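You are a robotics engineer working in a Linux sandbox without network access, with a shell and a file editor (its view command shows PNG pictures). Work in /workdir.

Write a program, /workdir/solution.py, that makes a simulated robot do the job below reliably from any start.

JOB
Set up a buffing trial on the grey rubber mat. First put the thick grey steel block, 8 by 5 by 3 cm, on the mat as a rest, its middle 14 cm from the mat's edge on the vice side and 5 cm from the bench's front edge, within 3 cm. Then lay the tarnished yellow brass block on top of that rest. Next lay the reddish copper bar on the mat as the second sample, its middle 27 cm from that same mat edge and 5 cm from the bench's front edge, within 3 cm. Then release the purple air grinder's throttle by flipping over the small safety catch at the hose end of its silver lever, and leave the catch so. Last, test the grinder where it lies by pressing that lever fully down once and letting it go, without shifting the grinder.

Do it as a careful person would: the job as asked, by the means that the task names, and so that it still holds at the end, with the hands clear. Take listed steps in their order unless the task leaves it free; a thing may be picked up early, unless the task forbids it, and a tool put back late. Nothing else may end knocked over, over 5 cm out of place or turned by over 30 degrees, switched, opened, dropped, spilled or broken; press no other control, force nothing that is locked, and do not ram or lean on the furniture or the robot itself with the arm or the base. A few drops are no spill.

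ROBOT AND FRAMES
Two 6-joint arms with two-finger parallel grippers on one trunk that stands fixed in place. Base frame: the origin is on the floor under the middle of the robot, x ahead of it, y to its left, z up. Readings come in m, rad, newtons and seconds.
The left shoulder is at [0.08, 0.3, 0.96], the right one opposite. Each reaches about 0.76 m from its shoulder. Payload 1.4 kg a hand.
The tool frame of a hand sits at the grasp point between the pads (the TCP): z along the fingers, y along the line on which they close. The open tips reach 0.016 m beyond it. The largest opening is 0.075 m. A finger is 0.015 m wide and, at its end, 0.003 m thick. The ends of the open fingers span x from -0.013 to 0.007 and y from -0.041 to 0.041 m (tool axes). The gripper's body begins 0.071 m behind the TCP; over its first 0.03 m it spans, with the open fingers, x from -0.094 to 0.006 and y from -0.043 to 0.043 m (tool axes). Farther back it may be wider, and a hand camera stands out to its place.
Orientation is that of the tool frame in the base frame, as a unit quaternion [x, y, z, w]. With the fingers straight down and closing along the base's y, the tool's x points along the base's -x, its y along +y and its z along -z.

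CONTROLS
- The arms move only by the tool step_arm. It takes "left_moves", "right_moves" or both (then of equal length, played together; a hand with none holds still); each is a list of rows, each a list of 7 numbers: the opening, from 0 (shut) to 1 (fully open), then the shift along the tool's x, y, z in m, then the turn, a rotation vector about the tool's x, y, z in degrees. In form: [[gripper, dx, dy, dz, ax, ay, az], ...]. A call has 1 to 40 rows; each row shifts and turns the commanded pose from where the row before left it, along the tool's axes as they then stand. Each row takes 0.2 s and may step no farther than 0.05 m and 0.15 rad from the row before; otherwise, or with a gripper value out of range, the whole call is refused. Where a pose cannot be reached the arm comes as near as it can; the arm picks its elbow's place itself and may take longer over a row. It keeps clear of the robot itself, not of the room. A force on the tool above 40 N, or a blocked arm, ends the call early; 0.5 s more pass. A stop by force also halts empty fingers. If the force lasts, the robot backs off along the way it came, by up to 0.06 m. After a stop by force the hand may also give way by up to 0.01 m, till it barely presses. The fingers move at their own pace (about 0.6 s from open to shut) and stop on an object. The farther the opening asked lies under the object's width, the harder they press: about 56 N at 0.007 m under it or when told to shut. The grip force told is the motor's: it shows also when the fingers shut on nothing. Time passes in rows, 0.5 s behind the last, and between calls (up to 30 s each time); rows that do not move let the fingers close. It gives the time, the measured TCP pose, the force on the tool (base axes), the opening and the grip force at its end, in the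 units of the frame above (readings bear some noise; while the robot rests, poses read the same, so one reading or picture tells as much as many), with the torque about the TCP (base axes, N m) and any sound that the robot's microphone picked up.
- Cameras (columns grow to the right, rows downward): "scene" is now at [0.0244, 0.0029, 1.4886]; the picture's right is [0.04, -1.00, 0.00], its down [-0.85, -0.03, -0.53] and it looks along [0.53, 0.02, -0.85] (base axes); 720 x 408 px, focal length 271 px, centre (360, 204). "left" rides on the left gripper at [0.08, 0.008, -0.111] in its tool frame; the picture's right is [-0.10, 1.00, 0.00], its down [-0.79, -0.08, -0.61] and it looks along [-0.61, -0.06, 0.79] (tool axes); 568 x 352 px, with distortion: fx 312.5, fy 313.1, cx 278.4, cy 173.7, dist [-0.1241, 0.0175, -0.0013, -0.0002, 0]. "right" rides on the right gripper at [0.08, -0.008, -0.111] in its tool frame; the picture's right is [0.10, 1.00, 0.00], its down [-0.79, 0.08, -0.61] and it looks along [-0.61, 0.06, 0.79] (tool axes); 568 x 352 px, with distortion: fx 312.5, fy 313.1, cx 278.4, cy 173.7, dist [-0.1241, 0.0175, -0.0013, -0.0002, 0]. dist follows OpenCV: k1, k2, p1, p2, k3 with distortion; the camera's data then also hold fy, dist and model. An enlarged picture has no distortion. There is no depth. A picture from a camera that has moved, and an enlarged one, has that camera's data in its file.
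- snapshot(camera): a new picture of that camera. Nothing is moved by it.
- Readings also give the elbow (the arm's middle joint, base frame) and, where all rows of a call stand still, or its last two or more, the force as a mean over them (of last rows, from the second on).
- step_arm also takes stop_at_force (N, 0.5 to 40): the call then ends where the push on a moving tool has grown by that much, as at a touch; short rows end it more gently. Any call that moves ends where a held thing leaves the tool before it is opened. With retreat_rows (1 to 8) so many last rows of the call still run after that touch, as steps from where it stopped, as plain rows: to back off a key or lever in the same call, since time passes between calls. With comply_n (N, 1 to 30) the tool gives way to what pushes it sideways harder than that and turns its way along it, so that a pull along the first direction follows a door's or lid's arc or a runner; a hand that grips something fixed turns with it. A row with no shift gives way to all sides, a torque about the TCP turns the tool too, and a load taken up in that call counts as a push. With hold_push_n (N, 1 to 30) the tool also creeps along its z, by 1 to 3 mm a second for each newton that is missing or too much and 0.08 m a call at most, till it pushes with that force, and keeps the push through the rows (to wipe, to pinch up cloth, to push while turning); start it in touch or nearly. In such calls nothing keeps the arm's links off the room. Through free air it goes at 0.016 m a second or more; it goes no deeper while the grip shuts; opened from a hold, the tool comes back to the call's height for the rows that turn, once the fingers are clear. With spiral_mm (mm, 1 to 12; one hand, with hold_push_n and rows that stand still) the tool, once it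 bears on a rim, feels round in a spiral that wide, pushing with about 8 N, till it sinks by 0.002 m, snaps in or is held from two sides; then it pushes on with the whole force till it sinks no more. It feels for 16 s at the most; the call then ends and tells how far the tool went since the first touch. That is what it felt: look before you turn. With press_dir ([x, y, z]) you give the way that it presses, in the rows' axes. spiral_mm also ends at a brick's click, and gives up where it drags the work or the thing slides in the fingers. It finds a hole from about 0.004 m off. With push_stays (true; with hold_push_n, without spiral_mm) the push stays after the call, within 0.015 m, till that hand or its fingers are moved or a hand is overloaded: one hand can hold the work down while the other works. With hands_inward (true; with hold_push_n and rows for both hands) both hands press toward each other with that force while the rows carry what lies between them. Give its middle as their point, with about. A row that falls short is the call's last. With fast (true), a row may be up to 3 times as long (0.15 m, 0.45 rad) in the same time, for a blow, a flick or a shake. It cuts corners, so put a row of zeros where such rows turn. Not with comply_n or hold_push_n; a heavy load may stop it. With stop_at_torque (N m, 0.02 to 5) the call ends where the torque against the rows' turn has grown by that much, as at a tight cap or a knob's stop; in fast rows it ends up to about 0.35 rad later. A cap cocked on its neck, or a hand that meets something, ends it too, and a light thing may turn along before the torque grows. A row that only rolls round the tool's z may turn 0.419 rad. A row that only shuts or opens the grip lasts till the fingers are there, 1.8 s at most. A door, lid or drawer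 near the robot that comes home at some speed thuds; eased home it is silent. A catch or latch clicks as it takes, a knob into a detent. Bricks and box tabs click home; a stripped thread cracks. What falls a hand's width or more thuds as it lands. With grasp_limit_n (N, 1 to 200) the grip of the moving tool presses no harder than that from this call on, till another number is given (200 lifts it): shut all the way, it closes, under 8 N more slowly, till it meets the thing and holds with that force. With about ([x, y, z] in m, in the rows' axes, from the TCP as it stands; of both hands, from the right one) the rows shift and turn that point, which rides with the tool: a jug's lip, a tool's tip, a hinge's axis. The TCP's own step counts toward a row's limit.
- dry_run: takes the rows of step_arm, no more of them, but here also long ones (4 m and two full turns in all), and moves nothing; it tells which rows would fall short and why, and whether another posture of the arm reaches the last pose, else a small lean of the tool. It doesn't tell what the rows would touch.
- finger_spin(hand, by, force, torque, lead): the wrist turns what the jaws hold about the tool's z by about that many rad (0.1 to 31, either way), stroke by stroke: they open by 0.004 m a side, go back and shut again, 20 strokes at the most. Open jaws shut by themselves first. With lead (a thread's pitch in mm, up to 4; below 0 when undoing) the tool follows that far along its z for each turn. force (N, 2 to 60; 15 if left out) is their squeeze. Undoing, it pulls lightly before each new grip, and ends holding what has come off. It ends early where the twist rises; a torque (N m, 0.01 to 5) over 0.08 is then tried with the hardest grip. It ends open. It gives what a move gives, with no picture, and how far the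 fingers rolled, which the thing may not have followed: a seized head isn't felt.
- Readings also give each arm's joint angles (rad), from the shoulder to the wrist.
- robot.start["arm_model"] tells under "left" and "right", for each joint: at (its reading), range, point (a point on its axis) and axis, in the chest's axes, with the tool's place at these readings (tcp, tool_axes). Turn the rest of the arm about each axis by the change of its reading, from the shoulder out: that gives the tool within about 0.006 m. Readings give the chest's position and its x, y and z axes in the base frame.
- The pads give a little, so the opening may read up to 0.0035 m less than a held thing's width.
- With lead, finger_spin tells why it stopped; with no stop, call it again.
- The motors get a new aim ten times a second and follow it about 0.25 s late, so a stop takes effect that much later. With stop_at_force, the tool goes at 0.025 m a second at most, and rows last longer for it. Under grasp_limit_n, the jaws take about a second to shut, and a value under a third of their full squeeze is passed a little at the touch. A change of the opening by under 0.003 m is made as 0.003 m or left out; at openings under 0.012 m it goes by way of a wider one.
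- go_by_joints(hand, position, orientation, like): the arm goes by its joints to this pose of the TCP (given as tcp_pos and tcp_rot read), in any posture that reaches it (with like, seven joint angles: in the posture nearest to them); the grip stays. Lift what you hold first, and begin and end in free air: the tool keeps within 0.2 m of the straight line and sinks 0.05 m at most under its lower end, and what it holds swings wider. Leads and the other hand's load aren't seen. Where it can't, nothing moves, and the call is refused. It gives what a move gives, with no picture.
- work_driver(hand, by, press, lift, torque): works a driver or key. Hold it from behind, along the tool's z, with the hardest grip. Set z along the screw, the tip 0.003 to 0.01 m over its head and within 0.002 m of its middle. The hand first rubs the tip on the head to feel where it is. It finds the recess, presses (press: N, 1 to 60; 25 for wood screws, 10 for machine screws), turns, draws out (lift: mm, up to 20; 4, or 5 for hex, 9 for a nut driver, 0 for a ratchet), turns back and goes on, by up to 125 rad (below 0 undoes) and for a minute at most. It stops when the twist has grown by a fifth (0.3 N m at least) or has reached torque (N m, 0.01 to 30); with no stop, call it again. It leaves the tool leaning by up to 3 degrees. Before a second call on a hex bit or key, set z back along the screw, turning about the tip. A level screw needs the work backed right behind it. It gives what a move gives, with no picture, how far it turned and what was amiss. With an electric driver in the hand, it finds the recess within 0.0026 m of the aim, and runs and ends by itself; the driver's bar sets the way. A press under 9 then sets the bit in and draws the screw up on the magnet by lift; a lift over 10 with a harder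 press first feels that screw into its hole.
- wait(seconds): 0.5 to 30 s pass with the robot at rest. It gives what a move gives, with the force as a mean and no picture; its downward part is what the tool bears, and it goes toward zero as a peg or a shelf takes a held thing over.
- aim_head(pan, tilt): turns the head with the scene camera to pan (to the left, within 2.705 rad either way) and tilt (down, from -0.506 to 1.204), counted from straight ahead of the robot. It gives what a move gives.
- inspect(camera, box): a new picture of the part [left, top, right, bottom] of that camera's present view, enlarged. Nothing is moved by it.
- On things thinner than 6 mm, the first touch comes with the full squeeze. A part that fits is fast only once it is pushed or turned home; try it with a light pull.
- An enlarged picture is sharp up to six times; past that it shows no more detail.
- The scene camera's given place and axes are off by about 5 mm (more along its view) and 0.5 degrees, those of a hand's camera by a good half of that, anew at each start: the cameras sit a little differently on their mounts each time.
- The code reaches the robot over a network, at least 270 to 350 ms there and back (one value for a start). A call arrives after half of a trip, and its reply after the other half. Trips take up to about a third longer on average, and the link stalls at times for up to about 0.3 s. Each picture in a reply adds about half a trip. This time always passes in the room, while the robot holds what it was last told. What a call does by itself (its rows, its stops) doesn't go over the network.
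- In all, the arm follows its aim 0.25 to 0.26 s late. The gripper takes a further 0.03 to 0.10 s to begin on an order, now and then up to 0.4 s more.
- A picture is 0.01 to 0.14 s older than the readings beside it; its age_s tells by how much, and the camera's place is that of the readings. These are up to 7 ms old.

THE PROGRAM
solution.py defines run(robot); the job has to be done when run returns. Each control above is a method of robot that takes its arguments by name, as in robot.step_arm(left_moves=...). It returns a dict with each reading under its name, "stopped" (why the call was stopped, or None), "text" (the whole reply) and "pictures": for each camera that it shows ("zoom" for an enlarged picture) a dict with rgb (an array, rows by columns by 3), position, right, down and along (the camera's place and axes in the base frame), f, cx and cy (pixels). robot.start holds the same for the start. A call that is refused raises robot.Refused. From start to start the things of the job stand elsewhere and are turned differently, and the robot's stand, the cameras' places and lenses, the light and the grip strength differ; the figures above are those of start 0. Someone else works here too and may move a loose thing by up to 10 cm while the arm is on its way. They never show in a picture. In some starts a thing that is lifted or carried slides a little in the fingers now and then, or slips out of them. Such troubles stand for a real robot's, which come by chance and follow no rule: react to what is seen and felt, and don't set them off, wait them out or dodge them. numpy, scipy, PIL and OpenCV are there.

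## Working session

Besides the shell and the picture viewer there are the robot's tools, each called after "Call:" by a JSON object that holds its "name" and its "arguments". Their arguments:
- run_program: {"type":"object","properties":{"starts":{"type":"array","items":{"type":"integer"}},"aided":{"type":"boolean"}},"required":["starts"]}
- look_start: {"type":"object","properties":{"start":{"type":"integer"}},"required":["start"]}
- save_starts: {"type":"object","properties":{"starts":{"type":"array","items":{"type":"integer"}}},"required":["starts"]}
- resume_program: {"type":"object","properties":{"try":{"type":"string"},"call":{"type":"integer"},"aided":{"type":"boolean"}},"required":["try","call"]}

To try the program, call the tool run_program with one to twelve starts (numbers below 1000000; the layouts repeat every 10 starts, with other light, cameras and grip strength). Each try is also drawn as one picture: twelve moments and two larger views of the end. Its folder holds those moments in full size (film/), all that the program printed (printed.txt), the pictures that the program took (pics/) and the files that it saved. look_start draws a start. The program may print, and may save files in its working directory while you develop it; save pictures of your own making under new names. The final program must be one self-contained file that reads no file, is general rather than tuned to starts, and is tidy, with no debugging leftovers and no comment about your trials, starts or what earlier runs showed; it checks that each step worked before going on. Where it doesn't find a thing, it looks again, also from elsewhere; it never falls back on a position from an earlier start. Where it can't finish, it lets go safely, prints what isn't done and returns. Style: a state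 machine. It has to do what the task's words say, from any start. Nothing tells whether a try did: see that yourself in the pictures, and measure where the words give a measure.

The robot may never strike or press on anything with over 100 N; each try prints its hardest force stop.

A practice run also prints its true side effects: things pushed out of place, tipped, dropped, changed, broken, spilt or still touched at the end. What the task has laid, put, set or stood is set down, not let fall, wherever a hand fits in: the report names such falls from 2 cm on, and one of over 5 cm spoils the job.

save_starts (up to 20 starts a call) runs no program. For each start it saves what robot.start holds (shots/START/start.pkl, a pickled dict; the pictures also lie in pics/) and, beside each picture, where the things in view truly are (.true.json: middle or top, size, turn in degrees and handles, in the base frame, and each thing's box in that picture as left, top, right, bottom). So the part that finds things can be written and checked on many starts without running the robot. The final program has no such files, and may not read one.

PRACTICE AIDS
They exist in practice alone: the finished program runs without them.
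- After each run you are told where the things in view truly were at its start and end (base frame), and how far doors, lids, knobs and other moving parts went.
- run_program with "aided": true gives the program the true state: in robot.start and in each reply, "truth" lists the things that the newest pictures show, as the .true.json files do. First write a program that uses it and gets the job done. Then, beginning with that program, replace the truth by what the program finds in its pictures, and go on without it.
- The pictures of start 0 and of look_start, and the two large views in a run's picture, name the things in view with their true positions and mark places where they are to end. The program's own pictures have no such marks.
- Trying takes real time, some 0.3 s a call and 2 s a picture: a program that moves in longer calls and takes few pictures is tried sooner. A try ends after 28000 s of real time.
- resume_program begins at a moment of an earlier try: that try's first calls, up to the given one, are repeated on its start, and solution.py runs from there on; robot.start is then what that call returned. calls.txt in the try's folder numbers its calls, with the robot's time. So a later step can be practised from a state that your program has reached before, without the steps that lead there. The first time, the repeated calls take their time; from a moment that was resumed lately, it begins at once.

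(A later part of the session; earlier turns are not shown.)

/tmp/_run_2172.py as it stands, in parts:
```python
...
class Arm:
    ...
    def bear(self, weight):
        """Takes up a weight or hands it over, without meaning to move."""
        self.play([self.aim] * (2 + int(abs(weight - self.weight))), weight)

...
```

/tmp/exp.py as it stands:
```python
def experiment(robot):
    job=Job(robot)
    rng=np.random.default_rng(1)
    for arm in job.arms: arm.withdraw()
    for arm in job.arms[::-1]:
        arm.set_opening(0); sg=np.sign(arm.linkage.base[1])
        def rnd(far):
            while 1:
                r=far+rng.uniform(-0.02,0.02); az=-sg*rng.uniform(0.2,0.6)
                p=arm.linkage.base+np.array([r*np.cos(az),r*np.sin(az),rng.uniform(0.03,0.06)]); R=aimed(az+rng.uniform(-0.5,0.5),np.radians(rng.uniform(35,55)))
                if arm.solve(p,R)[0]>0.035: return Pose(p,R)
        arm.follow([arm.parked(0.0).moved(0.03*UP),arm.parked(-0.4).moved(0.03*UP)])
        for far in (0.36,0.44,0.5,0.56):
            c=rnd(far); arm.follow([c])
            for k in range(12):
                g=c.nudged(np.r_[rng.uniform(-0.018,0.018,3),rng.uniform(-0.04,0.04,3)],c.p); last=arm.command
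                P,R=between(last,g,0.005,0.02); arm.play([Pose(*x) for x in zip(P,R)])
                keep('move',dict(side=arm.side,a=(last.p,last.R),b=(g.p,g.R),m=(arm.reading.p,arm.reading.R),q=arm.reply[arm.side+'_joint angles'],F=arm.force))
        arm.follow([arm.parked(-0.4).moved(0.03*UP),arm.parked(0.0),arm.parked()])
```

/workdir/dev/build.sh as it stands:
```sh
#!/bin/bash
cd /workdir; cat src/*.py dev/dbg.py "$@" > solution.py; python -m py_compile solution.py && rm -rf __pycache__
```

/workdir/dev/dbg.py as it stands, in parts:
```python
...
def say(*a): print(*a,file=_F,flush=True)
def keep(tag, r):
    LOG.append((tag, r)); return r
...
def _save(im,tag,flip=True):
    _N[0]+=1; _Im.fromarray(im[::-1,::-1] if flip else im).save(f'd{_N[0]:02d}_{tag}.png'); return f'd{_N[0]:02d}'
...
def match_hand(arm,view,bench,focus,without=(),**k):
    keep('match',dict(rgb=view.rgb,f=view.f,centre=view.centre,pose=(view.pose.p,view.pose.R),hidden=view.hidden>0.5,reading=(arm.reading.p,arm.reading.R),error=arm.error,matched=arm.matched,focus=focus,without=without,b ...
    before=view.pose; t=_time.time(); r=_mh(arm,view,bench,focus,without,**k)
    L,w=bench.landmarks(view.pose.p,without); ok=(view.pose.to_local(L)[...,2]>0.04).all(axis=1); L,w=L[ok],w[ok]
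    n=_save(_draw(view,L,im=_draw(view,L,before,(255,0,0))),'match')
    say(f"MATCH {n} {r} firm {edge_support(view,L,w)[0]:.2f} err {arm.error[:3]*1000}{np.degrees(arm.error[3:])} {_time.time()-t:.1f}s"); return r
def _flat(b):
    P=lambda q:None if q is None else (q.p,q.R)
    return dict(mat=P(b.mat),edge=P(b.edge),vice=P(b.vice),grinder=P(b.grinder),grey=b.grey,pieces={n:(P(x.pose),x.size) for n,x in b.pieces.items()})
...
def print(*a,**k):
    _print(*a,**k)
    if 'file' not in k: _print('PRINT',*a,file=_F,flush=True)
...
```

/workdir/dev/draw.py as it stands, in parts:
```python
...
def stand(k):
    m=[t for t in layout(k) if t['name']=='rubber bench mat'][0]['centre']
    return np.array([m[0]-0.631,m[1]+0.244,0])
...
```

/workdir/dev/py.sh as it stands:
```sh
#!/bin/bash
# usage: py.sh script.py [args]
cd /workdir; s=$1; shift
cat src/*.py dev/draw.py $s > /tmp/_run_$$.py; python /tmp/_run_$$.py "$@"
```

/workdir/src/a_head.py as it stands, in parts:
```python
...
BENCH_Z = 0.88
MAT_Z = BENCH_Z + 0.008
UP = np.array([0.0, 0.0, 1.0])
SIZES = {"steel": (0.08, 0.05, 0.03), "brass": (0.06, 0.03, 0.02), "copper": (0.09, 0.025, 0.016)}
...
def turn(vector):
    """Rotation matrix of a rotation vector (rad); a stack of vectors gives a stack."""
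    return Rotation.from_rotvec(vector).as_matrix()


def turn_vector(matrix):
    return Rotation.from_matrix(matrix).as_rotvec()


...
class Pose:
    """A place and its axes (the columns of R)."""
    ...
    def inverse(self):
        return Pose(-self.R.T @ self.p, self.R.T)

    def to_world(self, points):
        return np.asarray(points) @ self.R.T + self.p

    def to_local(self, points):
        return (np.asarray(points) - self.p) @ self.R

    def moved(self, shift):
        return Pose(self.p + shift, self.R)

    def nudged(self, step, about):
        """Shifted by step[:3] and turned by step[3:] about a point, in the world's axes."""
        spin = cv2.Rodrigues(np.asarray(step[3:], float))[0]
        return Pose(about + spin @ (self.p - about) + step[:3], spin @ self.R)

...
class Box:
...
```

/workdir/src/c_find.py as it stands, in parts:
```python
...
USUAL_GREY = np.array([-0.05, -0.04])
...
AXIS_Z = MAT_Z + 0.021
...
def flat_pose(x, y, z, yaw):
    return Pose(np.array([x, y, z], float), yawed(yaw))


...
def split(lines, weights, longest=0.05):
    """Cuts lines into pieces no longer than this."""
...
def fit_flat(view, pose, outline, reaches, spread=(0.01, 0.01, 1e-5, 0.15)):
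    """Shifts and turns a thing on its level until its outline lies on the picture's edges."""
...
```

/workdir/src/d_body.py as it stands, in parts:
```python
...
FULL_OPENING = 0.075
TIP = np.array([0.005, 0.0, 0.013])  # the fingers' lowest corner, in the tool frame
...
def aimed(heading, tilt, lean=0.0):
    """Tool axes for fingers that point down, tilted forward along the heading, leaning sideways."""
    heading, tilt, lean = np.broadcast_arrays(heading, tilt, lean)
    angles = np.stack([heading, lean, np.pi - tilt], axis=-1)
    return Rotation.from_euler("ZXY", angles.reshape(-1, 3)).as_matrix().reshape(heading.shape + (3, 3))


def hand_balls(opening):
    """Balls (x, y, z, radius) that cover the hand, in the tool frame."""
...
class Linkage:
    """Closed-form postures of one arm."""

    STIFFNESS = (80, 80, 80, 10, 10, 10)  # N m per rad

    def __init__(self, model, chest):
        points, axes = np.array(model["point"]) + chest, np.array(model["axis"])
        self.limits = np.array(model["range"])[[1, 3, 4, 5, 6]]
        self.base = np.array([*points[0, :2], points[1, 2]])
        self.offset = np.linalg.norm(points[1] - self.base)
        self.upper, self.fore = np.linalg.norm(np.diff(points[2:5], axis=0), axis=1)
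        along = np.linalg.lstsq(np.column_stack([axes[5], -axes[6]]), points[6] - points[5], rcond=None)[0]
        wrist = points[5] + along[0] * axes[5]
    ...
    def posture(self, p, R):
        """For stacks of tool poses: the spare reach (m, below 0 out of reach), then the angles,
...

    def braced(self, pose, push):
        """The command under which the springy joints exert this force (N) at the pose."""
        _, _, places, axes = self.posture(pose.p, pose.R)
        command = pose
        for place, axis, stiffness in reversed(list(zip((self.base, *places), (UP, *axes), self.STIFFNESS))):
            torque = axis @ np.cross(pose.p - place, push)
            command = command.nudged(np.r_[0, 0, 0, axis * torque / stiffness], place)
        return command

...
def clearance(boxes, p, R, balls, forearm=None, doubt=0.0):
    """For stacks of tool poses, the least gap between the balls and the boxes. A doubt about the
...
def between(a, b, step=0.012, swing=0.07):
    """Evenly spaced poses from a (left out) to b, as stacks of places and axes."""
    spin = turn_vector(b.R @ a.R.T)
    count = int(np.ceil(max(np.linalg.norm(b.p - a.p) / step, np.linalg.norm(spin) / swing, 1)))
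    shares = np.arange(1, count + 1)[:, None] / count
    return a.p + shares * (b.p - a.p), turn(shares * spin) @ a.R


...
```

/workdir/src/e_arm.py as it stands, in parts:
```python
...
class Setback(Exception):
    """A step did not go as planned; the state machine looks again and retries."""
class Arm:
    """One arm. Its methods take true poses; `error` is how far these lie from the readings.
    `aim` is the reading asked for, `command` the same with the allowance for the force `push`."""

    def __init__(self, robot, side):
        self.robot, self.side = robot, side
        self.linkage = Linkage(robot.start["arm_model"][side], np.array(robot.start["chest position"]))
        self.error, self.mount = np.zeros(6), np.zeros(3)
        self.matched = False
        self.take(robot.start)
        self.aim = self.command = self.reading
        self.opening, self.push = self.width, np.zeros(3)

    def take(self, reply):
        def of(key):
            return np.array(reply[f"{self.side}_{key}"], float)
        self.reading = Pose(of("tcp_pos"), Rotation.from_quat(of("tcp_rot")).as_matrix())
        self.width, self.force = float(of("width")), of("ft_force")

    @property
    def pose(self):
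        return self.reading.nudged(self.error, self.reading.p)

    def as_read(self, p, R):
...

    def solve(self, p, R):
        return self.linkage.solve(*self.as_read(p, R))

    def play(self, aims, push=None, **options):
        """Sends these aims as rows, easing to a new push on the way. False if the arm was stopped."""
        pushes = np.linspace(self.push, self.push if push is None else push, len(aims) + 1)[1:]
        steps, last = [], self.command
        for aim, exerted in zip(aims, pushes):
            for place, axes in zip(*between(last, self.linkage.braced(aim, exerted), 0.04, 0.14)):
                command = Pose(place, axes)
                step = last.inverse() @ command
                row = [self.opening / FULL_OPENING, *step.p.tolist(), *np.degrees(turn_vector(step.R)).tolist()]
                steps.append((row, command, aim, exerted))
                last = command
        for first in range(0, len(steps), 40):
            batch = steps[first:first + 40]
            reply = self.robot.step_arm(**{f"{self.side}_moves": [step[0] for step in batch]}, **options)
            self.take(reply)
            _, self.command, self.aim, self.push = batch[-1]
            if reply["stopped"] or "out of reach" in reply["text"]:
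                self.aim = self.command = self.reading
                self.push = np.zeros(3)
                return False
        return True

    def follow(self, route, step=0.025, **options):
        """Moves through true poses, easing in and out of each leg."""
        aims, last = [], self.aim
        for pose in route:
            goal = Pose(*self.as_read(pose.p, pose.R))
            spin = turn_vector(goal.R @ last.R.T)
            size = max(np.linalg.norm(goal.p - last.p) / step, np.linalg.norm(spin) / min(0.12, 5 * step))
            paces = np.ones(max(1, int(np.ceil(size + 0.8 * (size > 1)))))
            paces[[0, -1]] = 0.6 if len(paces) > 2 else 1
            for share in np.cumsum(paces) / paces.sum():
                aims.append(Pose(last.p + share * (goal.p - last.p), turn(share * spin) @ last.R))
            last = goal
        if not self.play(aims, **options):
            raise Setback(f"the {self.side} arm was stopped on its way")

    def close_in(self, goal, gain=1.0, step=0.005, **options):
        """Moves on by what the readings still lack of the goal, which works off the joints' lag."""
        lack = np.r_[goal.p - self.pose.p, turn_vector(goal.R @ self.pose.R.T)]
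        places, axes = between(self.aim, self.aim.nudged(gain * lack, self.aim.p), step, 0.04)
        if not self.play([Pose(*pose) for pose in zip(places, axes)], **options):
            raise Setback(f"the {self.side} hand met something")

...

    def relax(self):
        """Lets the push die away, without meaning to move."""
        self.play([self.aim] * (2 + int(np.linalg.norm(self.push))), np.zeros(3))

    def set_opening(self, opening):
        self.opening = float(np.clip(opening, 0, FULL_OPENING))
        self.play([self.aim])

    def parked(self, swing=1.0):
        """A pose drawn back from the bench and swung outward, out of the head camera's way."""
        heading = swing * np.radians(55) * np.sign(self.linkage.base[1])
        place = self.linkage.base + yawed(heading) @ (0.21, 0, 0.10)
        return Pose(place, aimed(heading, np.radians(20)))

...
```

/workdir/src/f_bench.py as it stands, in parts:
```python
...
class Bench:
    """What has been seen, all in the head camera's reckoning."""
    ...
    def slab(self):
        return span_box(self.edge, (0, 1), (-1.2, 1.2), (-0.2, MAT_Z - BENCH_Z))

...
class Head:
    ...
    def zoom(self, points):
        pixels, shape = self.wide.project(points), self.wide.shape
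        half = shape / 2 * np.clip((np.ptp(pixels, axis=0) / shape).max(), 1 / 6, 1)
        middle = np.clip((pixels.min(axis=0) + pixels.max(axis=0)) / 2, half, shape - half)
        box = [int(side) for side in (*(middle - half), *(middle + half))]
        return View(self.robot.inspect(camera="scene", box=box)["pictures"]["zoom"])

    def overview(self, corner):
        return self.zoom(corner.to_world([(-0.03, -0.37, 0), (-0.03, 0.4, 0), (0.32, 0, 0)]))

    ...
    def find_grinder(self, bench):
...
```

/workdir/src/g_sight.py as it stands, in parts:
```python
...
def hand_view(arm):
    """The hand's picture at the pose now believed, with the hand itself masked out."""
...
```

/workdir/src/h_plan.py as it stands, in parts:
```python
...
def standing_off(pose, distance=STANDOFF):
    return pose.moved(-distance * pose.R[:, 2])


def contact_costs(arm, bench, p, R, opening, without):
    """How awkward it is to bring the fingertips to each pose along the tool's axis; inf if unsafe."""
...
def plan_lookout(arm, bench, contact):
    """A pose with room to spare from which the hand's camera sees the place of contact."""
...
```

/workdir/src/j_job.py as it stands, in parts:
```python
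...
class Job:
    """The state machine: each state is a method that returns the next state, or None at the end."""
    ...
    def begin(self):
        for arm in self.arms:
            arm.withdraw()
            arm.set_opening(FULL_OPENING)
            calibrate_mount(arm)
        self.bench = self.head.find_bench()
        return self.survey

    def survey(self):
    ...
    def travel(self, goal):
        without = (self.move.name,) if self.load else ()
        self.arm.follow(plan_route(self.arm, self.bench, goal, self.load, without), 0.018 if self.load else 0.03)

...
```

```bash
cd /workdir && cat > /tmp/t.py <<'E'
np.set_printoptions(precision=1)
class FakeRobot: pass
rb=FakeRobot(); rb.start=pickle.load(open(f'shots/2/start.pkl','rb'))
arms={s:Arm(rb,s) for s in ('left','right')}
def Q(L,pose):
    p,R=pose; _,a,pl,ax=L.posture(p,R); o=pl[0]-L.base
    return np.r_[np.arctan2(o[1],o[0]),a]
for run in sorted(glob.glob('runs/014_*')):
    LOG=pickle.load(open(run+'/log.pkl','rb'))
    for side in ('right','left'):
        M=[m for t,m in LOG if t=='move' and m['side']==side]; L=arms[side].linkage
        d=np.array([Q(L,m['b'])-Q(L,m['a']) for m in M])*1000; lag=np.array([Q(L,m['b'])-Q(L,m['m']) for m in M])*1000
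        print(run,side)
        for j in range(6):
            row=''
            for k in range(0,len(M),12):
                dd,ll=d[k:k+12,j],lag[k:k+12,j]
                f=lambda x:f'{x.mean():5.1f}±{x.std():3.1f}' if len(x) else '   --    '
                row+=f' | {f(ll[dd>22])} {f(ll[dd<-22])}'
            print('  j',j,row)
E
dev/py.sh /tmp/t.py
```

```text
runs/014_start15 right
  j 0  |   5.5±1.4  -4.3±1.5 |   4.1±0.8  -6.0±0.6 |   3.5±0.9  -4.8±1.0 |   2.4±1.5  -5.7±0.9
  j 1  |   3.6±2.3 -11.7±2.2 |   8.6±1.5 -16.7±2.5 |   7.2±3.0 -16.6±3.3 |  15.3±2.9 -12.6±4.3
  j 2  |   9.1±3.5  -9.4±3.2 |  13.1±6.0  -8.9±0.9 |  11.2±3.1  -9.3±6.0 |  -0.4±7.3 -19.3±6.8
  j 3  |   5.4±3.3  -9.5±2.9 |   6.5±1.8 -13.2±5.7 |   5.9±6.4 -12.2±2.7 |  15.6±5.8  -0.9±5.6
  j 4  |   8.9±2.5  -5.9±1.2 |   6.1±2.3  -7.0±1.3 |   4.3±3.3  -5.8±2.4 |   8.5±1.6  -3.6±3.7
  j 5  |   5.3±2.1  -6.6±3.2 |   5.9±1.4  -4.8±0.0 |  11.1±1.3  -2.6±0.9 |  12.5±1.7  -1.3±2.2
runs/014_start15 left
  j 0  |   3.4±2.0  -4.7±2.2 |   4.3±1.1  -4.4±0.5 |   5.5±0.0  -3.9±2.7 |   5.0±1.0  -3.3±0.7
  j 1  |   8.8±2.5  -8.6±1.7 |  14.8±2.4  -9.5±1.8 |  16.6±3.0  -7.8±1.5 |  26.2±4.7  -5.5±3.1
  j 2  |   7.7±2.2  -8.9±2.4 |   3.8±2.7 -17.1±4.1 |   0.6±3.5 -19.6±7.0 | -15.3±6.3 -30.4±11.3
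  j 3  |   9.7±1.5  -8.7±2.9 |  13.9±2.4  -8.8±3.8 |  15.3±9.5  -5.8±1.3 |  26.8±2.8   6.0±4.4
  j 4  |   7.8±4.1  -4.5±1.8 |   4.7±2.6  -7.3±2.2 |   7.2±4.8  -8.3±0.7 |   6.3±2.7  -7.3±3.7
  j 5  |   6.5±1.0  -3.5±3.5 |   4.8±0.2  -5.8±2.7 |   7.8±2.4  -4.3±1.3 |   7.2±3.8  -4.9±3.0
runs/014_start2 right
  j 0  |   6.5±3.2  -1.0±2.6 |   3.9±0.5  -3.6±1.5 |   3.4±2.1  -4.9±0.7 |   3.3±1.4  -3.8±1.0
  j 1  |   5.3±1.8 -10.7±2.0 |   9.8±3.2 -12.5±1.0 |   8.6±4.5 -17.7±1.6 |  16.3±2.1 -12.1±2.6
  j 2  |   8.9±3.3  -8.8±2.2 |   7.7±5.5  -8.9±4.4 |  11.0±1.6  -9.3±5.9 |   1.5±4.1 -19.1±5.6
  j 3  |   6.4±1.9 -11.6±2.2 |   6.5±3.9  -8.6±7.2 |   4.5±3.9 -13.1±2.6 |  16.2±4.1  -3.9±3.6
  j 4  |   6.3±3.5 -10.6±5.8 |   7.7±2.3  -6.6±0.8 |   6.0±2.3  -6.8±1.9 |   7.2±2.2  -7.5±3.7
  j 5  |   6.9±2.3  -7.9±3.6 |   7.9±3.2  -4.5±0.0 |  11.1±0.8  -1.2±2.6 |  10.5±2.5  -0.4±2.4
runs/014_start2 left
  j 0  |   5.0±0.2  -3.7±2.9 |   1.7±1.1  -3.5±1.7 |   0.6±0.0  -4.6±0.9 |   3.4±2.0  -3.2±1.0
  j 1  |   4.9±3.0 -11.6±2.9 |  11.4±1.6 -12.4±1.8 |  12.3±2.3 -10.9±1.1 |  20.3±5.1 -12.4±1.2
  j 2  |  10.8±4.6  -6.3±2.6 |   9.2±2.6 -10.1±3.7 |   5.2±2.8 -11.9±2.8 |  -4.9±4.2 -24.3±11.1
  j 3  |   8.8±2.7  -8.4±5.2 |   6.5±2.3  -9.3±1.4 |  12.3±3.1  -8.3±5.3 |  18.1±11.1   3.3±3.6
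  j 4  |   7.5±4.4  -9.4±0.3 |   3.1±3.7  -6.0±2.9 |   6.6±2.1  -4.7±0.3 |   5.3±3.2  -5.7±3.7
  j 5  |   7.1±1.8  -4.6±1.3 |   4.4±1.0  -2.5±2.7 |   6.3±1.6  -3.8±0.9 |   3.6±2.1  -4.4±2.0
runs/014_start21 right
  j 0  |   7.3±2.0  -3.1±1.2 |   4.9±0.9  -4.7±1.0 |   5.0±0.5  -4.0±0.1 |   4.8±1.3  -4.0±0.7
  j 1  |   9.4±3.3  -5.2±2.1 |  13.1±2.7  -8.5±2.0 |  11.5±0.4 -11.1±2.4 |  19.4±2.8  -9.1±1.7
  j 2  |   5.0±3.8 -14.5±3.5 |   5.9±4.4 -15.1±4.0 |   7.7±2.6 -13.0±1.2 |  -3.4±4.5 -26.8±5.5
  j 3  |   8.7±1.7  -9.0±4.3 |   7.6±4.2  -7.0±5.9 |   7.9±3.4 -10.4±3.3 |  17.4±5.2   0.1±4.1
  j 4  |   6.2±1.9 -10.0±2.2 |   7.3±2.0  -6.4±1.3 |   2.5±2.5  -7.8±1.9 |   4.9±2.6  -6.2±1.6
  j 5  |   4.3±2.3  -7.4±1.1 |   6.6±0.8  -4.2±0.0 |  10.6±1.0  -3.0±2.0 |   9.8±1.5  -1.4±3.3
runs/014_start21 left
  j 0  |  -0.5±0.2  -6.0±1.0 |   1.4±1.3  -5.2±1.4 |   1.7±0.0  -5.4±0.3 |   3.4±0.7  -3.5±0.8
  j 1  |   8.2±1.9  -7.4±2.2 |  15.4±1.8 -10.5±2.1 |  18.3±1.1  -7.9±0.7 |  26.1±3.6  -5.3±3.0
  j 2  |   6.8±5.2  -9.4±3.5 |   6.8±3.9 -17.1±1.9 |   2.0±3.3 -20.1±2.0 |  -9.4±6.9 -29.8±9.3
  j 3  |   8.5±3.4  -7.4±5.5 |  13.9±0.7 -10.0±4.7 |  16.1±2.1  -8.6±3.4 |  21.0±5.9   0.6±5.6
  j 4  |  10.3±3.9   0.6±3.1 |   6.8±2.2  -2.4±0.8 |  10.1±2.6  -4.1±3.2 |   6.8±2.6  -6.5±3.7
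  j 5  |   6.2±1.0  -2.4±2.9 |   9.4±0.5  -3.2±3.0 |   8.3±0.8  -5.1±2.5 |   4.7±2.7  -5.9±1.3
```

```bash
cd /workdir && python - <<'E'
s=open('src/d_body.py').read()
old=s[s.index('    def braced(self'):s.index('    def solve(self, p, R):')]
new='''    def joints(self, pose):
        """The places and axes of all six joints, and the tool's shift and turn for a turn of each."""
        _, _, places, axes = self.posture(pose.p, pose.R)
        places, axes = np.array((self.base, *places)), np.array((UP, *axes))
        return places, axes, np.hstack([np.cross(axes, pose.p - places), axes])

    def sliding(self, before, a, b):
        """Which way each joint has last turned (-1 to 1), after a move from a to b."""
        move = np.r_[b.p - a.p, turn_vector(b.R @ a.R.T)]
        return np.clip(before + np.linalg.lstsq(self.joints(b)[2].T, move, rcond=1e-3)[0] / 0.003, -1, 1)

    def braced(self, pose, push, sliding=0.0):
        """The command under which the springy joints reach the pose and there exert this force (N)."""
        places, axes, motions = self.joints(pose)
        gives = motions[:, :3] @ push / self.STIFFNESS
        friction = self.FRICTION + self.FRICTION_BY_REACH * abs(motions[1, 2]) + 0.07 * np.abs(gives) * (push[2] > 0)
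        for place, axis, angle in reversed(list(zip(places, axes, gives + sliding * friction))):
            pose = pose.nudged(np.r_[0, 0, 0, axis * angle], place)
        return pose

'''
s=s.replace(old,new)
s=s.replace('''    STIFFNESS = (80, 80, 80, 10, 10, 10)  # N m per rad
''','''    STIFFNESS = np.array([80, 80, 80, 10, 10, 10])  # N m per rad
    FRICTION = np.array([4, 0, 9, 8, 6, 4.5]) / 1000  # how far a turning joint trails, in rad
    FRICTION_BY_REACH = np.array([0, 0.024, 0, 0, 0, 0])
''')
open('src/d_body.py','w').write(s)
s=open('src/e_arm.py').read()
s=s.replace('''    `aim` is the reading asked for, `command` the same with the allowance for the force `push`."""
''','''    `aim` is the reading asked for, `command` the same with allowances for friction and for `push`."""

    FLEX = 0.055  # the share of the arm's give that its readings miss
''')
s=s.replace('''        self.take(robot.start)
        self.aim = self.command = self.reading
        self.opening, self.push = self.width, np.zeros(3)
''','''        self.take(robot.start)
        self.opening = self.width
        self.resume()

    def resume(self):
        """Goes on from where the arm was halted."""
        self.aim = self.command = self.reading
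        self.push, self.sliding = np.zeros(3), np.zeros(6)
''')
s=s.replace('''        self.width, self.force = float(of("width")), of("ft_force")
''','''        self.width, self.force = float(of("width")), of("ft_force")
        self.heard = " ".join(line for line in reply.get("text", "").splitlines() if line.startswith("heard"))
''')
s=s.replace('''        return self.reading.nudged(self.error, self.reading.p)
''','''        pose = self.linkage.braced(self.reading, -self.FLEX * self.push)
        return pose.nudged(self.error, pose.p)

    @property
    def tip(self):
        return self.pose.to_world(TIP)
''')
old=s[s.index('        steps, last = [], self.command'):s.index('    def follow(')]
new='''        steps, last, former, sliding = [], self.command, self.aim, self.sliding
        for aim, exerted in zip(aims, pushes):
            sliding, former = self.linkage.sliding(sliding, former, aim), aim
            braced = self.linkage.braced(aim, exerted * (1 + self.FLEX), sliding)
            for place, axes in zip(*between(last, braced, 0.045, 0.14)):
                command = Pose(place, axes)
                step = last.inverse() @ command
                row = [self.opening / FULL_OPENING, *step.p.tolist(), *np.degrees(turn_vector(step.R)).tolist()]
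                steps.append((row, command, aim, exerted, sliding))
                last = command
        for first in range(0, len(steps), 40):
            batch = steps[first:first + 40]
            reply = self.robot.step_arm(**{f"{self.side}_moves": [step[0] for step in batch]}, **options)
            self.take(reply)
            _, self.command, self.aim, self.push, self.sliding = batch[-1]
            if reply["stopped"] or "out of reach" in reply["text"]:
                self.resume()
                return False
        return True

'''
s=s.replace(old,new)
s=s.replace('''    def relax(self):''','''    def bear(self, push, frame):
        """Bears on what the fingertips touch with this force, and keeps them in the frame's x-z plane."""
        across, here = frame.R[:, 1], self.pose.p - self.error[:3]
        aside = across @ (self.aim.p - here) - 0.7 * frame.to_local(self.tip)[1]
        if not self.play([Pose(here + aside * across, self.aim.R)] * 2, push):
            raise Setback(f"the {self.side} hand was stopped while it pushed")

    def relax(self):''')
open('src/e_arm.py','w').write(s)
s=open('/tmp/exp.py').read()
E
cat > /tmp/lib.py <<'E'
def shot(arm,tag):
    v=hand_view(arm); keep(tag,dict(rgb=v.rgb,f=v.f,centre=v.centre,pose=(v.pose.p,v.pose.R),hand=(arm.pose.p,arm.pose.R),hidden=v.hidden>0.5)); _save(v.rgb,tag)
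def headshot(job,tag):
    v=job.head.zoom(job.bench.grinder.to_world([(-0.09,0,0.02),(0.04,0,0.02)])); _save(v.rgb,tag,False); keep(tag,dict(rgb=v.rgb,f=v.f,centre=v.centre,pose=(v.pose.p,v.pose.R),bench=_flat(job.bench)))
def state(arm,g):
    T={x['name']:x for x in arm.reply.get('truth') or []}
    txt=[l for l in arm.reply['text'].split('\n') if not l.startswith(('left_','right_','clock','chest','head','left joints','right joints','pictures','stops so'))]
    c=T.get('throttle safety catch',{}); d=T.get('air die grinder',{}).get('centre',(0,0,0)); _T.setdefault('g0',d)
    say('   tip',g.to_local(arm.tip)*1000,'push',g.R.T@arm.push,'catch',c.get('now'),'lever',T.get('throttle lever',{}).get('now'),'g',(np.array(d)-_T['g0'])@g.R*1000,'roll',round(np.degrees(np.arcsin(c.get('axis',(0,0,0))[2]))),*txt)
def best_pose(arm,b,x,z,skew,y=0):
    g=b.grinder
    H,Tl=np.array(list(itertools.product(np.radians(np.arange(-45,66,5)),np.radians(np.arange(35,66,3))))).T
    R=aimed(g.yaw-np.pi/2+H,Tl); p=g.to_world((x,y,z))-R@TIP
    c=contact_costs(arm,b,p,R,0.0,('grinder',))+((H-skew[0])/skew[1])**2+((Tl-0.7)/0.3)**2
    k=c.argmin(); say('POSE',arm.side,np.degrees(H[k]),np.degrees(Tl[k]),c[k]); return Pose(p[k],R[k])
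def come(job,arm,contact,focus):
    b=job.bench; job.arm=arm; arm.set_opening(0)
    job.travel(plan_lookout(arm,b,contact))
    match_hand(arm,hand_view(arm),b,focus)
    job.travel(standing_off(contact,0.04).moved(0.015*UP))
    v=hand_view(arm); match_hand(arm,v,b,focus)
    gg,firm,seen=fit_flat(v,b.grinder,grinder_outline,(4,3,2),(0.004,0.004,0.003,0.02))
    say('GFIT',b.grinder.to_local(gg.p)*1000,np.degrees(gg.yaw-b.grinder.yaw),firm,seen)
    arm.close_in(contact.moved(0.018*UP)); state(arm,b.grinder); arm.close_in(contact.moved(0.008*UP)); state(arm,b.grinder)
def flip(job,arm,grip=3.5):
    b=job.bench; g=b.grinder
    start=best_pose(arm,b,-0.082,0.043,(0.15,0.2),-0.001); R=start.R
    come(job,arm,start,g.to_world((-0.06,0,0.03)))
    arm.close_in(start); state(arm,g)
    arm.close_in(start.moved(0.006*g.R[:,0]),step=0.003); state(arm,g); shot(arm,'c0')
    arm.close_in(start.moved(0.016*g.R[:,0]),step=0.003); state(arm,g)
    f=2; clicked=0
    for it in range(40):
        tip=g.to_local(arm.tip)
        fz=max(0.2*f,(f-grip)/0.8,f*np.interp(tip[0],(-0.066,-0.05),(0,0.9)))
        arm.bear(g.R@(f,0,-fz),g); state(arm,g)
        clicked+=('click' in arm.heard) or clicked>0
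        if clicked>1 or f>12 or g.to_local(arm.tip)[0]>-0.04 or abs(g.to_local(arm.tip)[1])>0.012: break
        f+=(0.8 if f<4.5 else 0.45)-130*max(0,g.to_local(arm.tip)[0]-tip[0])
    shot(arm,'cend')
    for k in (0.66,0.33,0): arm.bear(g.R@(f,0,-fz)*k,g); state(arm,g)
    arm.follow([arm.pose.moved(g.R@(-0.008,0,0.015))],0.005); arm.follow([standing_off(arm.pose,0.05).moved(0.01*UP)],0.012); state(arm,g); shot(arm,'after')
def press(job,arm):
    b=job.bench; g=b.grinder
    start=best_pose(arm,b,0.015,0.043,(0.7,0.4))
    come(job,arm,start,g.to_world((0.015,0,0.03)))
    arm.close_in(start.moved(-0.002*UP),step=0.003); state(arm,g); shot(arm,'p0')
    f=1
    for it in range(30):
        z=arm.tip[2]
        arm.bear(-f*UP,g); state(arm,g)
        if f>13 or abs(g.to_local(arm.tip)[1])>0.012: break
        f+=0.9-140*max(0,z-arm.tip[2])
    shot(arm,'p')
    for k in np.linspace(1,0,6)[1:]: arm.bear(-f*k*UP,g); state(arm,g)
    arm.follow([arm.pose.moved(0.03*UP)],0.005); state(arm,g); shot(arm,'pend')
    arm.follow([standing_off(arm.pose,0.05).moved(0.01*UP)],0.012)
E
cat /tmp/lib.py > /tmp/exp.py; cat >> /tmp/exp.py <<'E'
def experiment(robot):
    job=Job(robot); job.begin(); job.head.survey(job.bench); b=job.bench; g=b.grinder
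    headshot(job,'upright')
    left,right=job.arms; arm=right
    flip(job,arm)
    job.travel(arm.parked()); arm.matched=False
    headshot(job,'flipped')
    b.overview=job.head.overview(b.mat); g2=job.head.find_grinder(b); say('MOVED',g.to_local(g2.p)*1000,np.degrees(g2.yaw-g.yaw)); g=b.grinder=g2
    press(job,arm)
    job.travel(arm.parked()); headshot(job,'end')
E
dev/build.sh /tmp/exp.py
```

```text
(no output)
```

Call:
{"name": "run_program", "arguments": {"starts": [2], "aided": true}}

```text
start 2: the program ran to its end; ended at 68 s after 41 calls; force stops 0; side effects: grinder is still touched; picture: runs/015_start2/film.png
truly, at the start (base frame, m): rough steel block middle [0.511, 0.207, 0.895], turned -173.0 degrees; rubber bench mat top [0.525, -0.16, 0.888], turned -90.0 degrees; tarnished brass block middle [0.606, 0.208, 0.89], turned -180.0 degrees; tarnished copper bar middle [0.568, 0.281, 0.888], turned 0.0 degrees; throttle lever middle [0.601, 0.001, 0.942], turned to -0.0 degrees (shut 0.0, open 10.0); vice jaw middle [0.418, 0.438, 0.955], slid to -0.0004 (shut -0.036, open 0.07); vice handle middle [0.324, 0.438, 0.933], turned to -39.4 degrees (shut 0.0, open 360.0); vice tommy bar middle [0.321, 0.48, 0.882], slid to -0.0 (shut 0.0, open 0.132); air hose coupler middle [0.58, -0.097, 0.908], turned -12.0 degrees; fine buffing disc middle [0.635, 0.157, 0.909], turned -12.0 degrees; grinder spindle middle [0.631, 0.136, 0.909], turned to 0.0 degrees (shut 0.0, open 360.0); rubber bench mat middle [0.681, -0.244, 0.884], turned -91.0 degrees; coupler locking sleeve middle [0.584, -0.076, 0.908], slid to -0.0 (shut 0.0, open 0.005); lamp power switch middle [0.429, 0.0, 0.767], turned to 14.0 degrees (shut -14.0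, open 14.0); air die grinder middle [0.602, 0.007, 0.912], turned -12.0 degrees; stainless rag can middle [0.75, 0.34, 0.971], turned -90.0 degrees
truly, at the end (base frame, m): rough steel block middle [0.511, 0.207, 0.895], turned -173.0 degrees; tarnished brass block middle [0.606, 0.208, 0.89], turned -180.0 degrees; tarnished copper bar middle [0.568, 0.281, 0.888], turned 0.0 degrees; throttle safety catch middle [0.568, -0.018, 0.939], turned to 65.0 degrees (shut 0.0, open 65.0); throttle lever middle [0.574, 0.007, 0.937], turned to -0.0 degrees (shut 0.0, open 10.0); air die grinder middle [0.59, 0.009, 0.912], turned -12.0 degrees; coupler locking sleeve middle [0.574, -0.074, 0.908], slid to -0.0 (shut 0.0, open 0.005); air hose coupler middle [0.569, -0.094, 0.908], turned -12.0 degrees; grinder spindle middle [0.62, 0.139, 0.909], turned to 0.3 degrees (shut 0.0, open 360.0); fine buffing disc middle [0.624, 0.159, 0.909], turned -12.0 degrees; steel bushing middle [0.725, 0.138, 0.888], turned -90.0 degrees; cutting oil bottle middle [0.793, 0.038, 0.953], turned -90.0 degrees; vice handle middle [0.324, 0.438, 0.933], turned to -39.4 degrees (shut 0.0, open 360.0); vice tommy bar middle [0.321, 0.48, 0.882], slid to -0.0 (shut 0.0, open 0.132); wash bottle middle [0.826, -0.057, 0.969], turned -90.0 degrees; drilled steel strap middle [0.771, 0.183, 0.881], turned -129.0 degrees
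truly, parts that move: throttle lever turns from 0 (shut) to 10 (open) degrees: -0 at the start, -0 to -0 on the way, -0 at the end; vice jaw slides from -36 (shut) to 70 (open) mm: -0.4 at the start, -0.4 to -0.4 on the way, -0.4 at the end; vice handle turns from 0 (shut) to 360 (open) degrees: -39.4 at the start, -39.4 to -39.4 on the way, -39.4 at the end; vice tommy bar slides from 0 (shut) to 132 (open) mm: -0 at the start, -0 to -0 on the way, -0 at the end; grinder spindle turns from 0 (shut) to 360 (open) degrees: 0 at the start, 0 to 0.4 on the way, 0.3 at the end; coupler locking sleeve slides from 0 (shut) to 5 (open) mm: -0 at the start, -0 to -0 on the way, -0 at the end; lamp power switch turns from -14 (shut) to 14 (open) degrees: 14 at the start, 14 to 14 on the way, 14 at the end; throttle safety catch turns from 0 (shut) to 65 (open) degrees: -0 at the start, -0 to 65 on the way, 65 at the end
EXCEPTION     for k in (0.66,0.33,0): arm.bear(g.R@(f,0,-fz)*k,g); state(arm,g)
                            ~~~~~~~~^^^^^^^^^^^^^^^^^^^
  File "solution.py", line 796, in bear
    raise Setback(f"the {self.side} hand was stopped while it pushed")
<run_path>.Setback: the right hand was stopped while it pushed
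```

```bash
cd /workdir && grep -v "^ t" runs/015_start2/log.txt | cut -c1-250 | tail -n +4
```

```text
POSE right 10.0 47.0 0.17586030487736268
MATCH d05 True firm 0.96 err [-9.   2.6 -2.6][-1.8 -1.2 -1.4] 0.9s
MATCH d06 True firm 0.95 err [-14.9   5.9  -0.1][-2.1 -1.1 -2. ] 0.2s
GFIT [ 0.5 -1.1 -0.8] 0.08024965199667461 0.9548273353793536 0.6992208177084374
   tip [-81.2  -3.5  61.3] push [0. 0. 0.] catch -0.0 lever -0.0 g [0. 0. 0.] roll 0
   tip [-83.4   1.4  47.4] push [0. 0. 0.] catch -0.0 lever -0.0 g [0. 0. 0.] roll 0
   tip [-82.5  -0.9  44.9] push [0. 0. 0.] catch -0.0 lever -0.0 g [0. 0. 0.] roll 0
   tip [-76.   -1.7  44. ] push [0. 0. 0.] catch -0.0 lever -0.0 g [0. 0. 0.] roll 0
   tip [-69.4  -2.   42.6] push [0. 0. 0.] catch 0.2 lever -0.0 g [ 0.2 -1.   1. ] roll 1
   tip [-69.3  -2.   43.4] push [ 2.   0.  -0.4] catch 0.3 lever -0.0 g [0. 0. 1.] roll 1
   tip [-68.6  -1.2  43.5] push [ 2.8 -0.  -0.6] catch 0.5 lever -0.0 g [0. 0. 1.] roll 0
   tip [-68.3   0.8  43.4] push [ 3.5 -0.  -0.7] catch 1.1 lever -0.0 g [0. 0. 1.] roll -1
   tip [-68.1   2.2  43. ] push [ 4.3 -0.  -0.9] catch 1.6 lever -0.0 g [-0.2  1.   1. ] roll -2
   tip [-67.5   2.1  42.8] push [ 5.  -0.  -1.9] catch 2.4 lever -0.0 g [-0.2  1.   1. ] roll -2
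   tip [-66.4  -0.   43.4] push [ 5.4  0.  -2.4] catch 4.8 lever -0.0 g [0. 0. 1.] roll -1
   tip [-65.   -0.4  43.4] push [ 5.7 -0.  -2.8] catch 8.2 lever -0.0 g [0. 0. 1.] roll 0
   tip [-33.   18.8  32.8] push [ 6.   0.  -3.1] catch 65.0 lever -0.0 g [-0.6 11.2  0. ] roll -27 heard: click
   tip [-7.9 -3.8 29.5] push [ 3.9 -0.  -2. ] catch 65.0 lever -0.0 g [-0.8 12.1  0. ] roll -30
Traceback (most recent call last):
  File "solution.py", line 1571, in run
    try: globals().get('experiment',_run)(robot)
         ~~~~~~~~~~~~~~~~~~~~~~~~~~~~~~~~^^^^^^^
  File "solution.py", line 1635, in experiment
    flip(job,arm)
    ~~~~^^^^^^^^^
  File "solution.py", line 1614, in flip
    for k in (0.66,0.33,0): arm.bear(g.R@(f,0,-fz)*k,g); state(arm,g)
                            ~~~~~~~~^^^^^^^^^^^^^^^^^^^
  File "solution.py", line 796, in bear
    raise Setback(f"the {self.side} hand was stopped while it pushed")
<run_path>.Setback: the right hand was stopped while it pushed
```

```bash
cd /workdir && cat > /tmp/t.py <<'E'
np.set_printoptions(precision=0)
class FakeRobot: pass
for k in (0,2,5):
    rb=FakeRobot(); rb.start=pickle.load(open(f'shots/{k}/start.pkl','rb')); o=stand(k)
    arms=[Arm(rb,s) for s in ('left','right')]; arm=arms[1]
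    if k==0: print(np.degrees(arm.linkage.limits))
    g=flat_pose(0.556+o[0],0.026+o[1],AXIS_Z,np.radians(78))
    P=g.to_world((-0.07,0,0.043)); print('layout',k)
    for h in (0,30,45,60,78):
        row=''
        for tilt in (55,62,70):
            R=aimed(np.radians(h),np.radians(tilt)); p=Pose(P-R@TIP,R)
            J=arm.linkage.joints(p)[2][:,:3]; C=g.R.T@(J.T/arm.linkage.STIFFNESS)@J@g.R*1000
            row+=f" | t{tilt} sp{1000*float(arm.solve(p.p,p.R)[0]):4.0f} {C@(6,0,-3)} {C@(9,0,-6.5)}"
        print(h,row)
E
dev/py.sh /tmp/t.py
```

```text
[[ -88.  118.]
 [   2.  175.]
 [ -88.   88.]
 [   2.  178.]
 [-118.  118.]]
layout 0
0  | t55 sp 105 [ 32.  15. -10.] [ 43.  28. -30.] | t62 sp 132 [ 30.  16. -11.] [ 41.  29. -33.] | t70 sp 138 [ 29.  17. -13.] [ 40.  30. -37.]
30  | t55 sp 127 [24. 18. -9.] [ 30.  34. -31.] | t62 sp 156 [ 22.  20. -12.] [ 28.  37. -36.] | t70 sp 158 [ 21.  22. -15.] [ 26.  39. -43.]
45  | t55 sp 119 [21. 18. -9.] [ 26.  32. -29.] | t62 sp 147 [ 18.  20. -11.] [ 22.  35. -34.] | t70 sp 166 [ 17.  21. -15.] [ 20.  38. -41.]
60  | t55 sp  98 [19. 15. -8.] [ 23.  28. -26.] | t62 sp 125 [ 16.  17. -10.] [ 20.  31. -31.] | t70 sp 127 [ 14.  18. -13.] [ 17.  32. -36.]
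78  | t55 sp  57 [18. 11. -7.] [ 23.  19. -23.] | t62 sp  78 [15. 12. -8.] [ 19.  21. -26.] | t70 sp  79 [ 13.  13. -11.] [ 16.  22. -30.]
layout 2
0  | t55 sp  68 [ 34.  17. -13.] [ 47.  31. -36.] | t62 sp  95 [ 33.  18. -14.] [ 45.  33. -40.] | t70 sp 123 [ 32.  19. -16.] [ 44.  33. -44.]
30  | t55 sp  86 [ 27.  20. -12.] [ 35.  37. -36.] | t62 sp 115 [ 25.  22. -15.] [ 32.  40. -42.] | t70 sp 145 [ 24.  24. -18.] [ 31.  42. -49.]
45  | t55 sp  76 [ 24.  20. -11.] [ 30.  35. -34.] | t62 sp 104 [ 21.  22. -14.] [ 27.  38. -40.] | t70 sp 133 [ 20.  23. -17.] [ 25.  41. -46.]
60  | t55 sp  54 [ 22.  17. -10.] [ 28.  31. -31.] | t62 sp  80 [ 19.  19. -12.] [ 25.  33. -36.] | t70 sp 107 [ 17.  20. -15.] [ 22.  35. -41.]
78  | t55 sp  11 [21. 13. -9.] [ 28.  21. -27.] | t62 sp  31 [ 19.  14. -11.] [ 24.  23. -31.] | t70 sp  55 [ 16.  15. -13.] [ 22.  24. -35.]
layout 5
0  | t55 sp  70 [ 37.  17. -17.] [ 52.  33. -43.] | t62 sp  98 [ 36.  19. -19.] [ 51.  35. -48.] | t70 sp 127 [ 36.  19. -21.] [ 50.  35. -53.]
30  | t55 sp  70 [ 31.  21. -16.] [ 43.  39. -42.] | t62 sp  98 [ 30.  23. -18.] [ 41.  41. -47.] | t70 sp 127 [ 29.  24. -22.] [ 40.  43. -54.]
45  | t55 sp  51 [ 29.  20. -14.] [ 39.  36. -38.] | t62 sp  77 [ 27.  22. -17.] [ 37.  39. -43.] | t70 sp 105 [ 26.  23. -20.] [ 35.  41. -48.]
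60  | t55 sp  20 [ 27.  17. -12.] [ 37.  30. -33.] | t62 sp  43 [ 25.  19. -14.] [ 34.  32. -37.] | t70 sp  69 [ 23.  20. -17.] [ 32.  34. -41.]
78  | t55 sp -34 [ 27.  12. -11.] [ 37.  19. -29.] | t62 sp -19 [ 25.  12. -12.] [ 34.  19. -31.] | t70 sp  -1 [ 23.  13. -13.] [ 31.  20. -34.]
```

```bash
cd /workdir && cat > /tmp/t.py <<'E'
np.set_printoptions(precision=0)
class FakeRobot: pass
for k in (0,2,1,5):
    rb=FakeRobot(); rb.start=pickle.load(open(f'shots/{k}/start.pkl','rb')); o=stand(k)
    arms=[Arm(rb,s) for s in ('left','right')]
    P=lambda x,y,z,a: flat_pose(x+o[0],y+o[1],z,np.radians(a))
    g=P(0.556,0.026,AXIS_Z,78)
    b=Bench(P(.4047,.116,MAT_Z,-1),P(.4,.116,BENCH_Z,0),P(.4,.438,BENCH_Z,0),USUAL_GREY,None,g,
      {'steel':Box(P(.45,-.024,.903,30),np.array(SIZES['steel'])),'brass':Box(P(.45,-.024,.928,30),np.array(SIZES['brass'])),'copper':Box(P(.45,-.154,.896,70),np.array(SIZES['copper']))})
    things=b.things(('grinder',))+[b.slab()]
    print('layout',k)
    for arm in arms:
      for phi in (10,25,38,51):
        row=''
        for h in (0,10,20,30):
            T=np.radians(np.arange(35,72,2.)); ph=np.radians(phi)
            R=g.R@turn((0,ph,0))@aimed(-np.pi/2+np.radians(h)*(1 if arm.side=='right' else -1),T)
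            tip=g.to_world((-0.061+0.01*np.sin(ph),0,0.027+0.01*np.cos(ph))); p=tip-R@TIP
            sp,fa=arm.solve(p,R); gap=clearance(things,p,R,hand_balls(0.02),fa,0.0)
            i=np.argmax(np.minimum(sp,gap)); row+=f' | h{h} t{np.degrees(T[i]):.0f} sp{sp[i]*1000:4.0f} gap{gap[i]*1000:4.0f}'
        print(' ',arm.side[0],phi,row)
E
dev/py.sh /tmp/t.py
```

```text
layout 0
  l 10  | h0 t45 sp  54 gap  49 | h10 t43 sp  54 gap  48 | h20 t41 sp  49 gap  48 | h30 t41 sp  48 gap  46
  l 25  | h0 t39 sp  56 gap  51 | h10 t37 sp  55 gap  51 | h20 t37 sp  58 gap  50 | h30 t35 sp  49 gap  49
  l 38  | h0 t35 sp  63 gap  47 | h10 t35 sp  70 gap  47 | h20 t35 sp  74 gap  48 | h30 t35 sp  74 gap  48
  l 51  | h0 t35 sp  86 gap  44 | h10 t35 sp  93 gap  44 | h20 t35 sp  97 gap  44 | h30 t35 sp  99 gap  29
  r 10  | h0 t53 sp  45 gap  38 | h10 t49 sp  47 gap  40 | h20 t47 sp  51 gap  44 | h30 t45 sp  48 gap  44
  r 25  | h0 t59 sp  35 gap  31 | h10 t55 sp  35 gap  33 | h20 t55 sp  46 gap  39 | h30 t53 sp  42 gap  39
  r 38  | h0 t63 sp  31 gap  23 | h10 t61 sp  35 gap  27 | h20 t59 sp  34 gap  33 | h30 t59 sp  37 gap  34
  r 51  | h0 t65 sp  26 gap  18 | h10 t65 sp  33 gap  24 | h20 t63 sp  26 gap  25 | h30 t65 sp  34 gap  26
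layout 2
  l 10  | h0 t51 sp  40 gap  41 | h10 t51 sp  49 gap  43 | h20 t49 sp  44 gap  42 | h30 t49 sp  42 gap  41
  l 25  | h0 t47 sp  47 gap  48 | h10 t45 sp  47 gap  47 | h20 t45 sp  51 gap  45 | h30 t45 sp  50 gap  43
  l 38  | h0 t43 sp  51 gap  47 | h10 t41 sp  51 gap  47 | h20 t41 sp  55 gap  48 | h30 t39 sp  47 gap  44
  l 51  | h0 t37 sp  48 gap  44 | h10 t35 sp  47 gap  44 | h20 t35 sp  51 gap  44 | h30 t35 sp  52 gap  29
  r 10  | h0 t59 sp  35 gap  30 | h10 t55 sp  37 gap  30 | h20 t53 sp  40 gap  41 | h30 t53 sp  46 gap  38
  r 25  | h0 t63 sp  23 gap  23 | h10 t61 sp  30 gap  24 | h20 t61 sp  39 gap  34 | h30 t59 sp  34 gap  34
  r 38  | h0 t67 sp  24 gap  14 | h10 t65 sp  24 gap  22 | h20 t65 sp  30 gap  26 | h30 t65 sp  30 gap  28
  r 51  | h0 t67 sp  12 gap  14 | h10 t69 sp  26 gap  21 | h20 t69 sp  25 gap  18 | h30 t71 sp  30 gap  21
layout 1
  l 10  | h0 t57 sp  35 gap  32 | h10 t57 sp  46 gap  39 | h20 t55 sp  44 gap  39 | h30 t55 sp  44 gap  37
  l 25  | h0 t53 sp  44 gap  41 | h10 t51 sp  48 gap  44 | h20 t49 sp  46 gap  43 | h30 t49 sp  47 gap  40
  l 38  | h0 t49 sp  52 gap  47 | h10 t45 sp  48 gap  47 | h20 t43 sp  45 gap  47 | h30 t41 sp  38 gap  39
  l 51  | h0 t41 sp  46 gap  44 | h10 t39 sp  47 gap  44 | h20 t37 sp  44 gap  43 | h30 t35 sp  37 gap  29
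  r 10  | h0 t53 sp  42 gap  38 | h10 t49 sp  39 gap  40 | h20 t49 sp  48 gap  43 | h30 t47 sp  43 gap  42
  r 25  | h0 t59 sp  39 gap  31 | h10 t55 sp  34 gap  33 | h20 t55 sp  41 gap  39 | h30 t55 sp  43 gap  38
  r 38  | h0 t61 sp  30 gap  28 | h10 t59 sp  29 gap  30 | h20 t59 sp  33 gap  33 | h30 t61 sp  41 gap  32
  r 51  | h0 t63 sp  29 gap  23 | h10 t63 sp  31 gap  26 | h20 t63 sp  30 gap  25 | h30 t65 sp  33 gap  26
layout 5
  l 10  | h0 t71 sp  12 gap  10 | h10 t69 sp  19 gap  18 | h20 t67 sp  20 gap  18 | h30 t65 sp  14 gap  19
  l 25  | h0 t67 sp  19 gap  14 | h10 t65 sp  27 gap  22 | h20 t61 sp  22 gap  20 | h30 t59 sp  17 gap  14
  l 38  | h0 t63 sp  26 gap  23 | h10 t59 sp  27 gap  30 | h20 t55 sp  21 gap  22 | h30 t53 sp  16 gap  11
  l 51  | h0 t59 sp  32 gap  32 | h10 t55 sp  32 gap  29 | h20 t49 sp  19 gap  20 | h30 t45 sp   7 gap   8
  r 10  | h0 t55 sp  36 gap  35 | h10 t53 sp  39 gap  33 | h20 t53 sp  45 gap  41 | h30 t53 sp  45 gap  38
  r 25  | h0 t59 sp  31 gap  31 | h10 t57 sp  31 gap  30 | h20 t59 sp  44 gap  36 | h30 t59 sp  41 gap  34
  r 38  | h0 t61 sp  26 gap  28 | h10 t61 sp  31 gap  27 | h20 t61 sp  31 gap  31 | h30 t63 sp  35 gap  30
  r 51  | h0 t63 sp  28 gap  23 | h10 t63 sp  27 gap  26 | h20 t65 sp  32 gap  23 | h30 t67 sp  31 gap  24
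```

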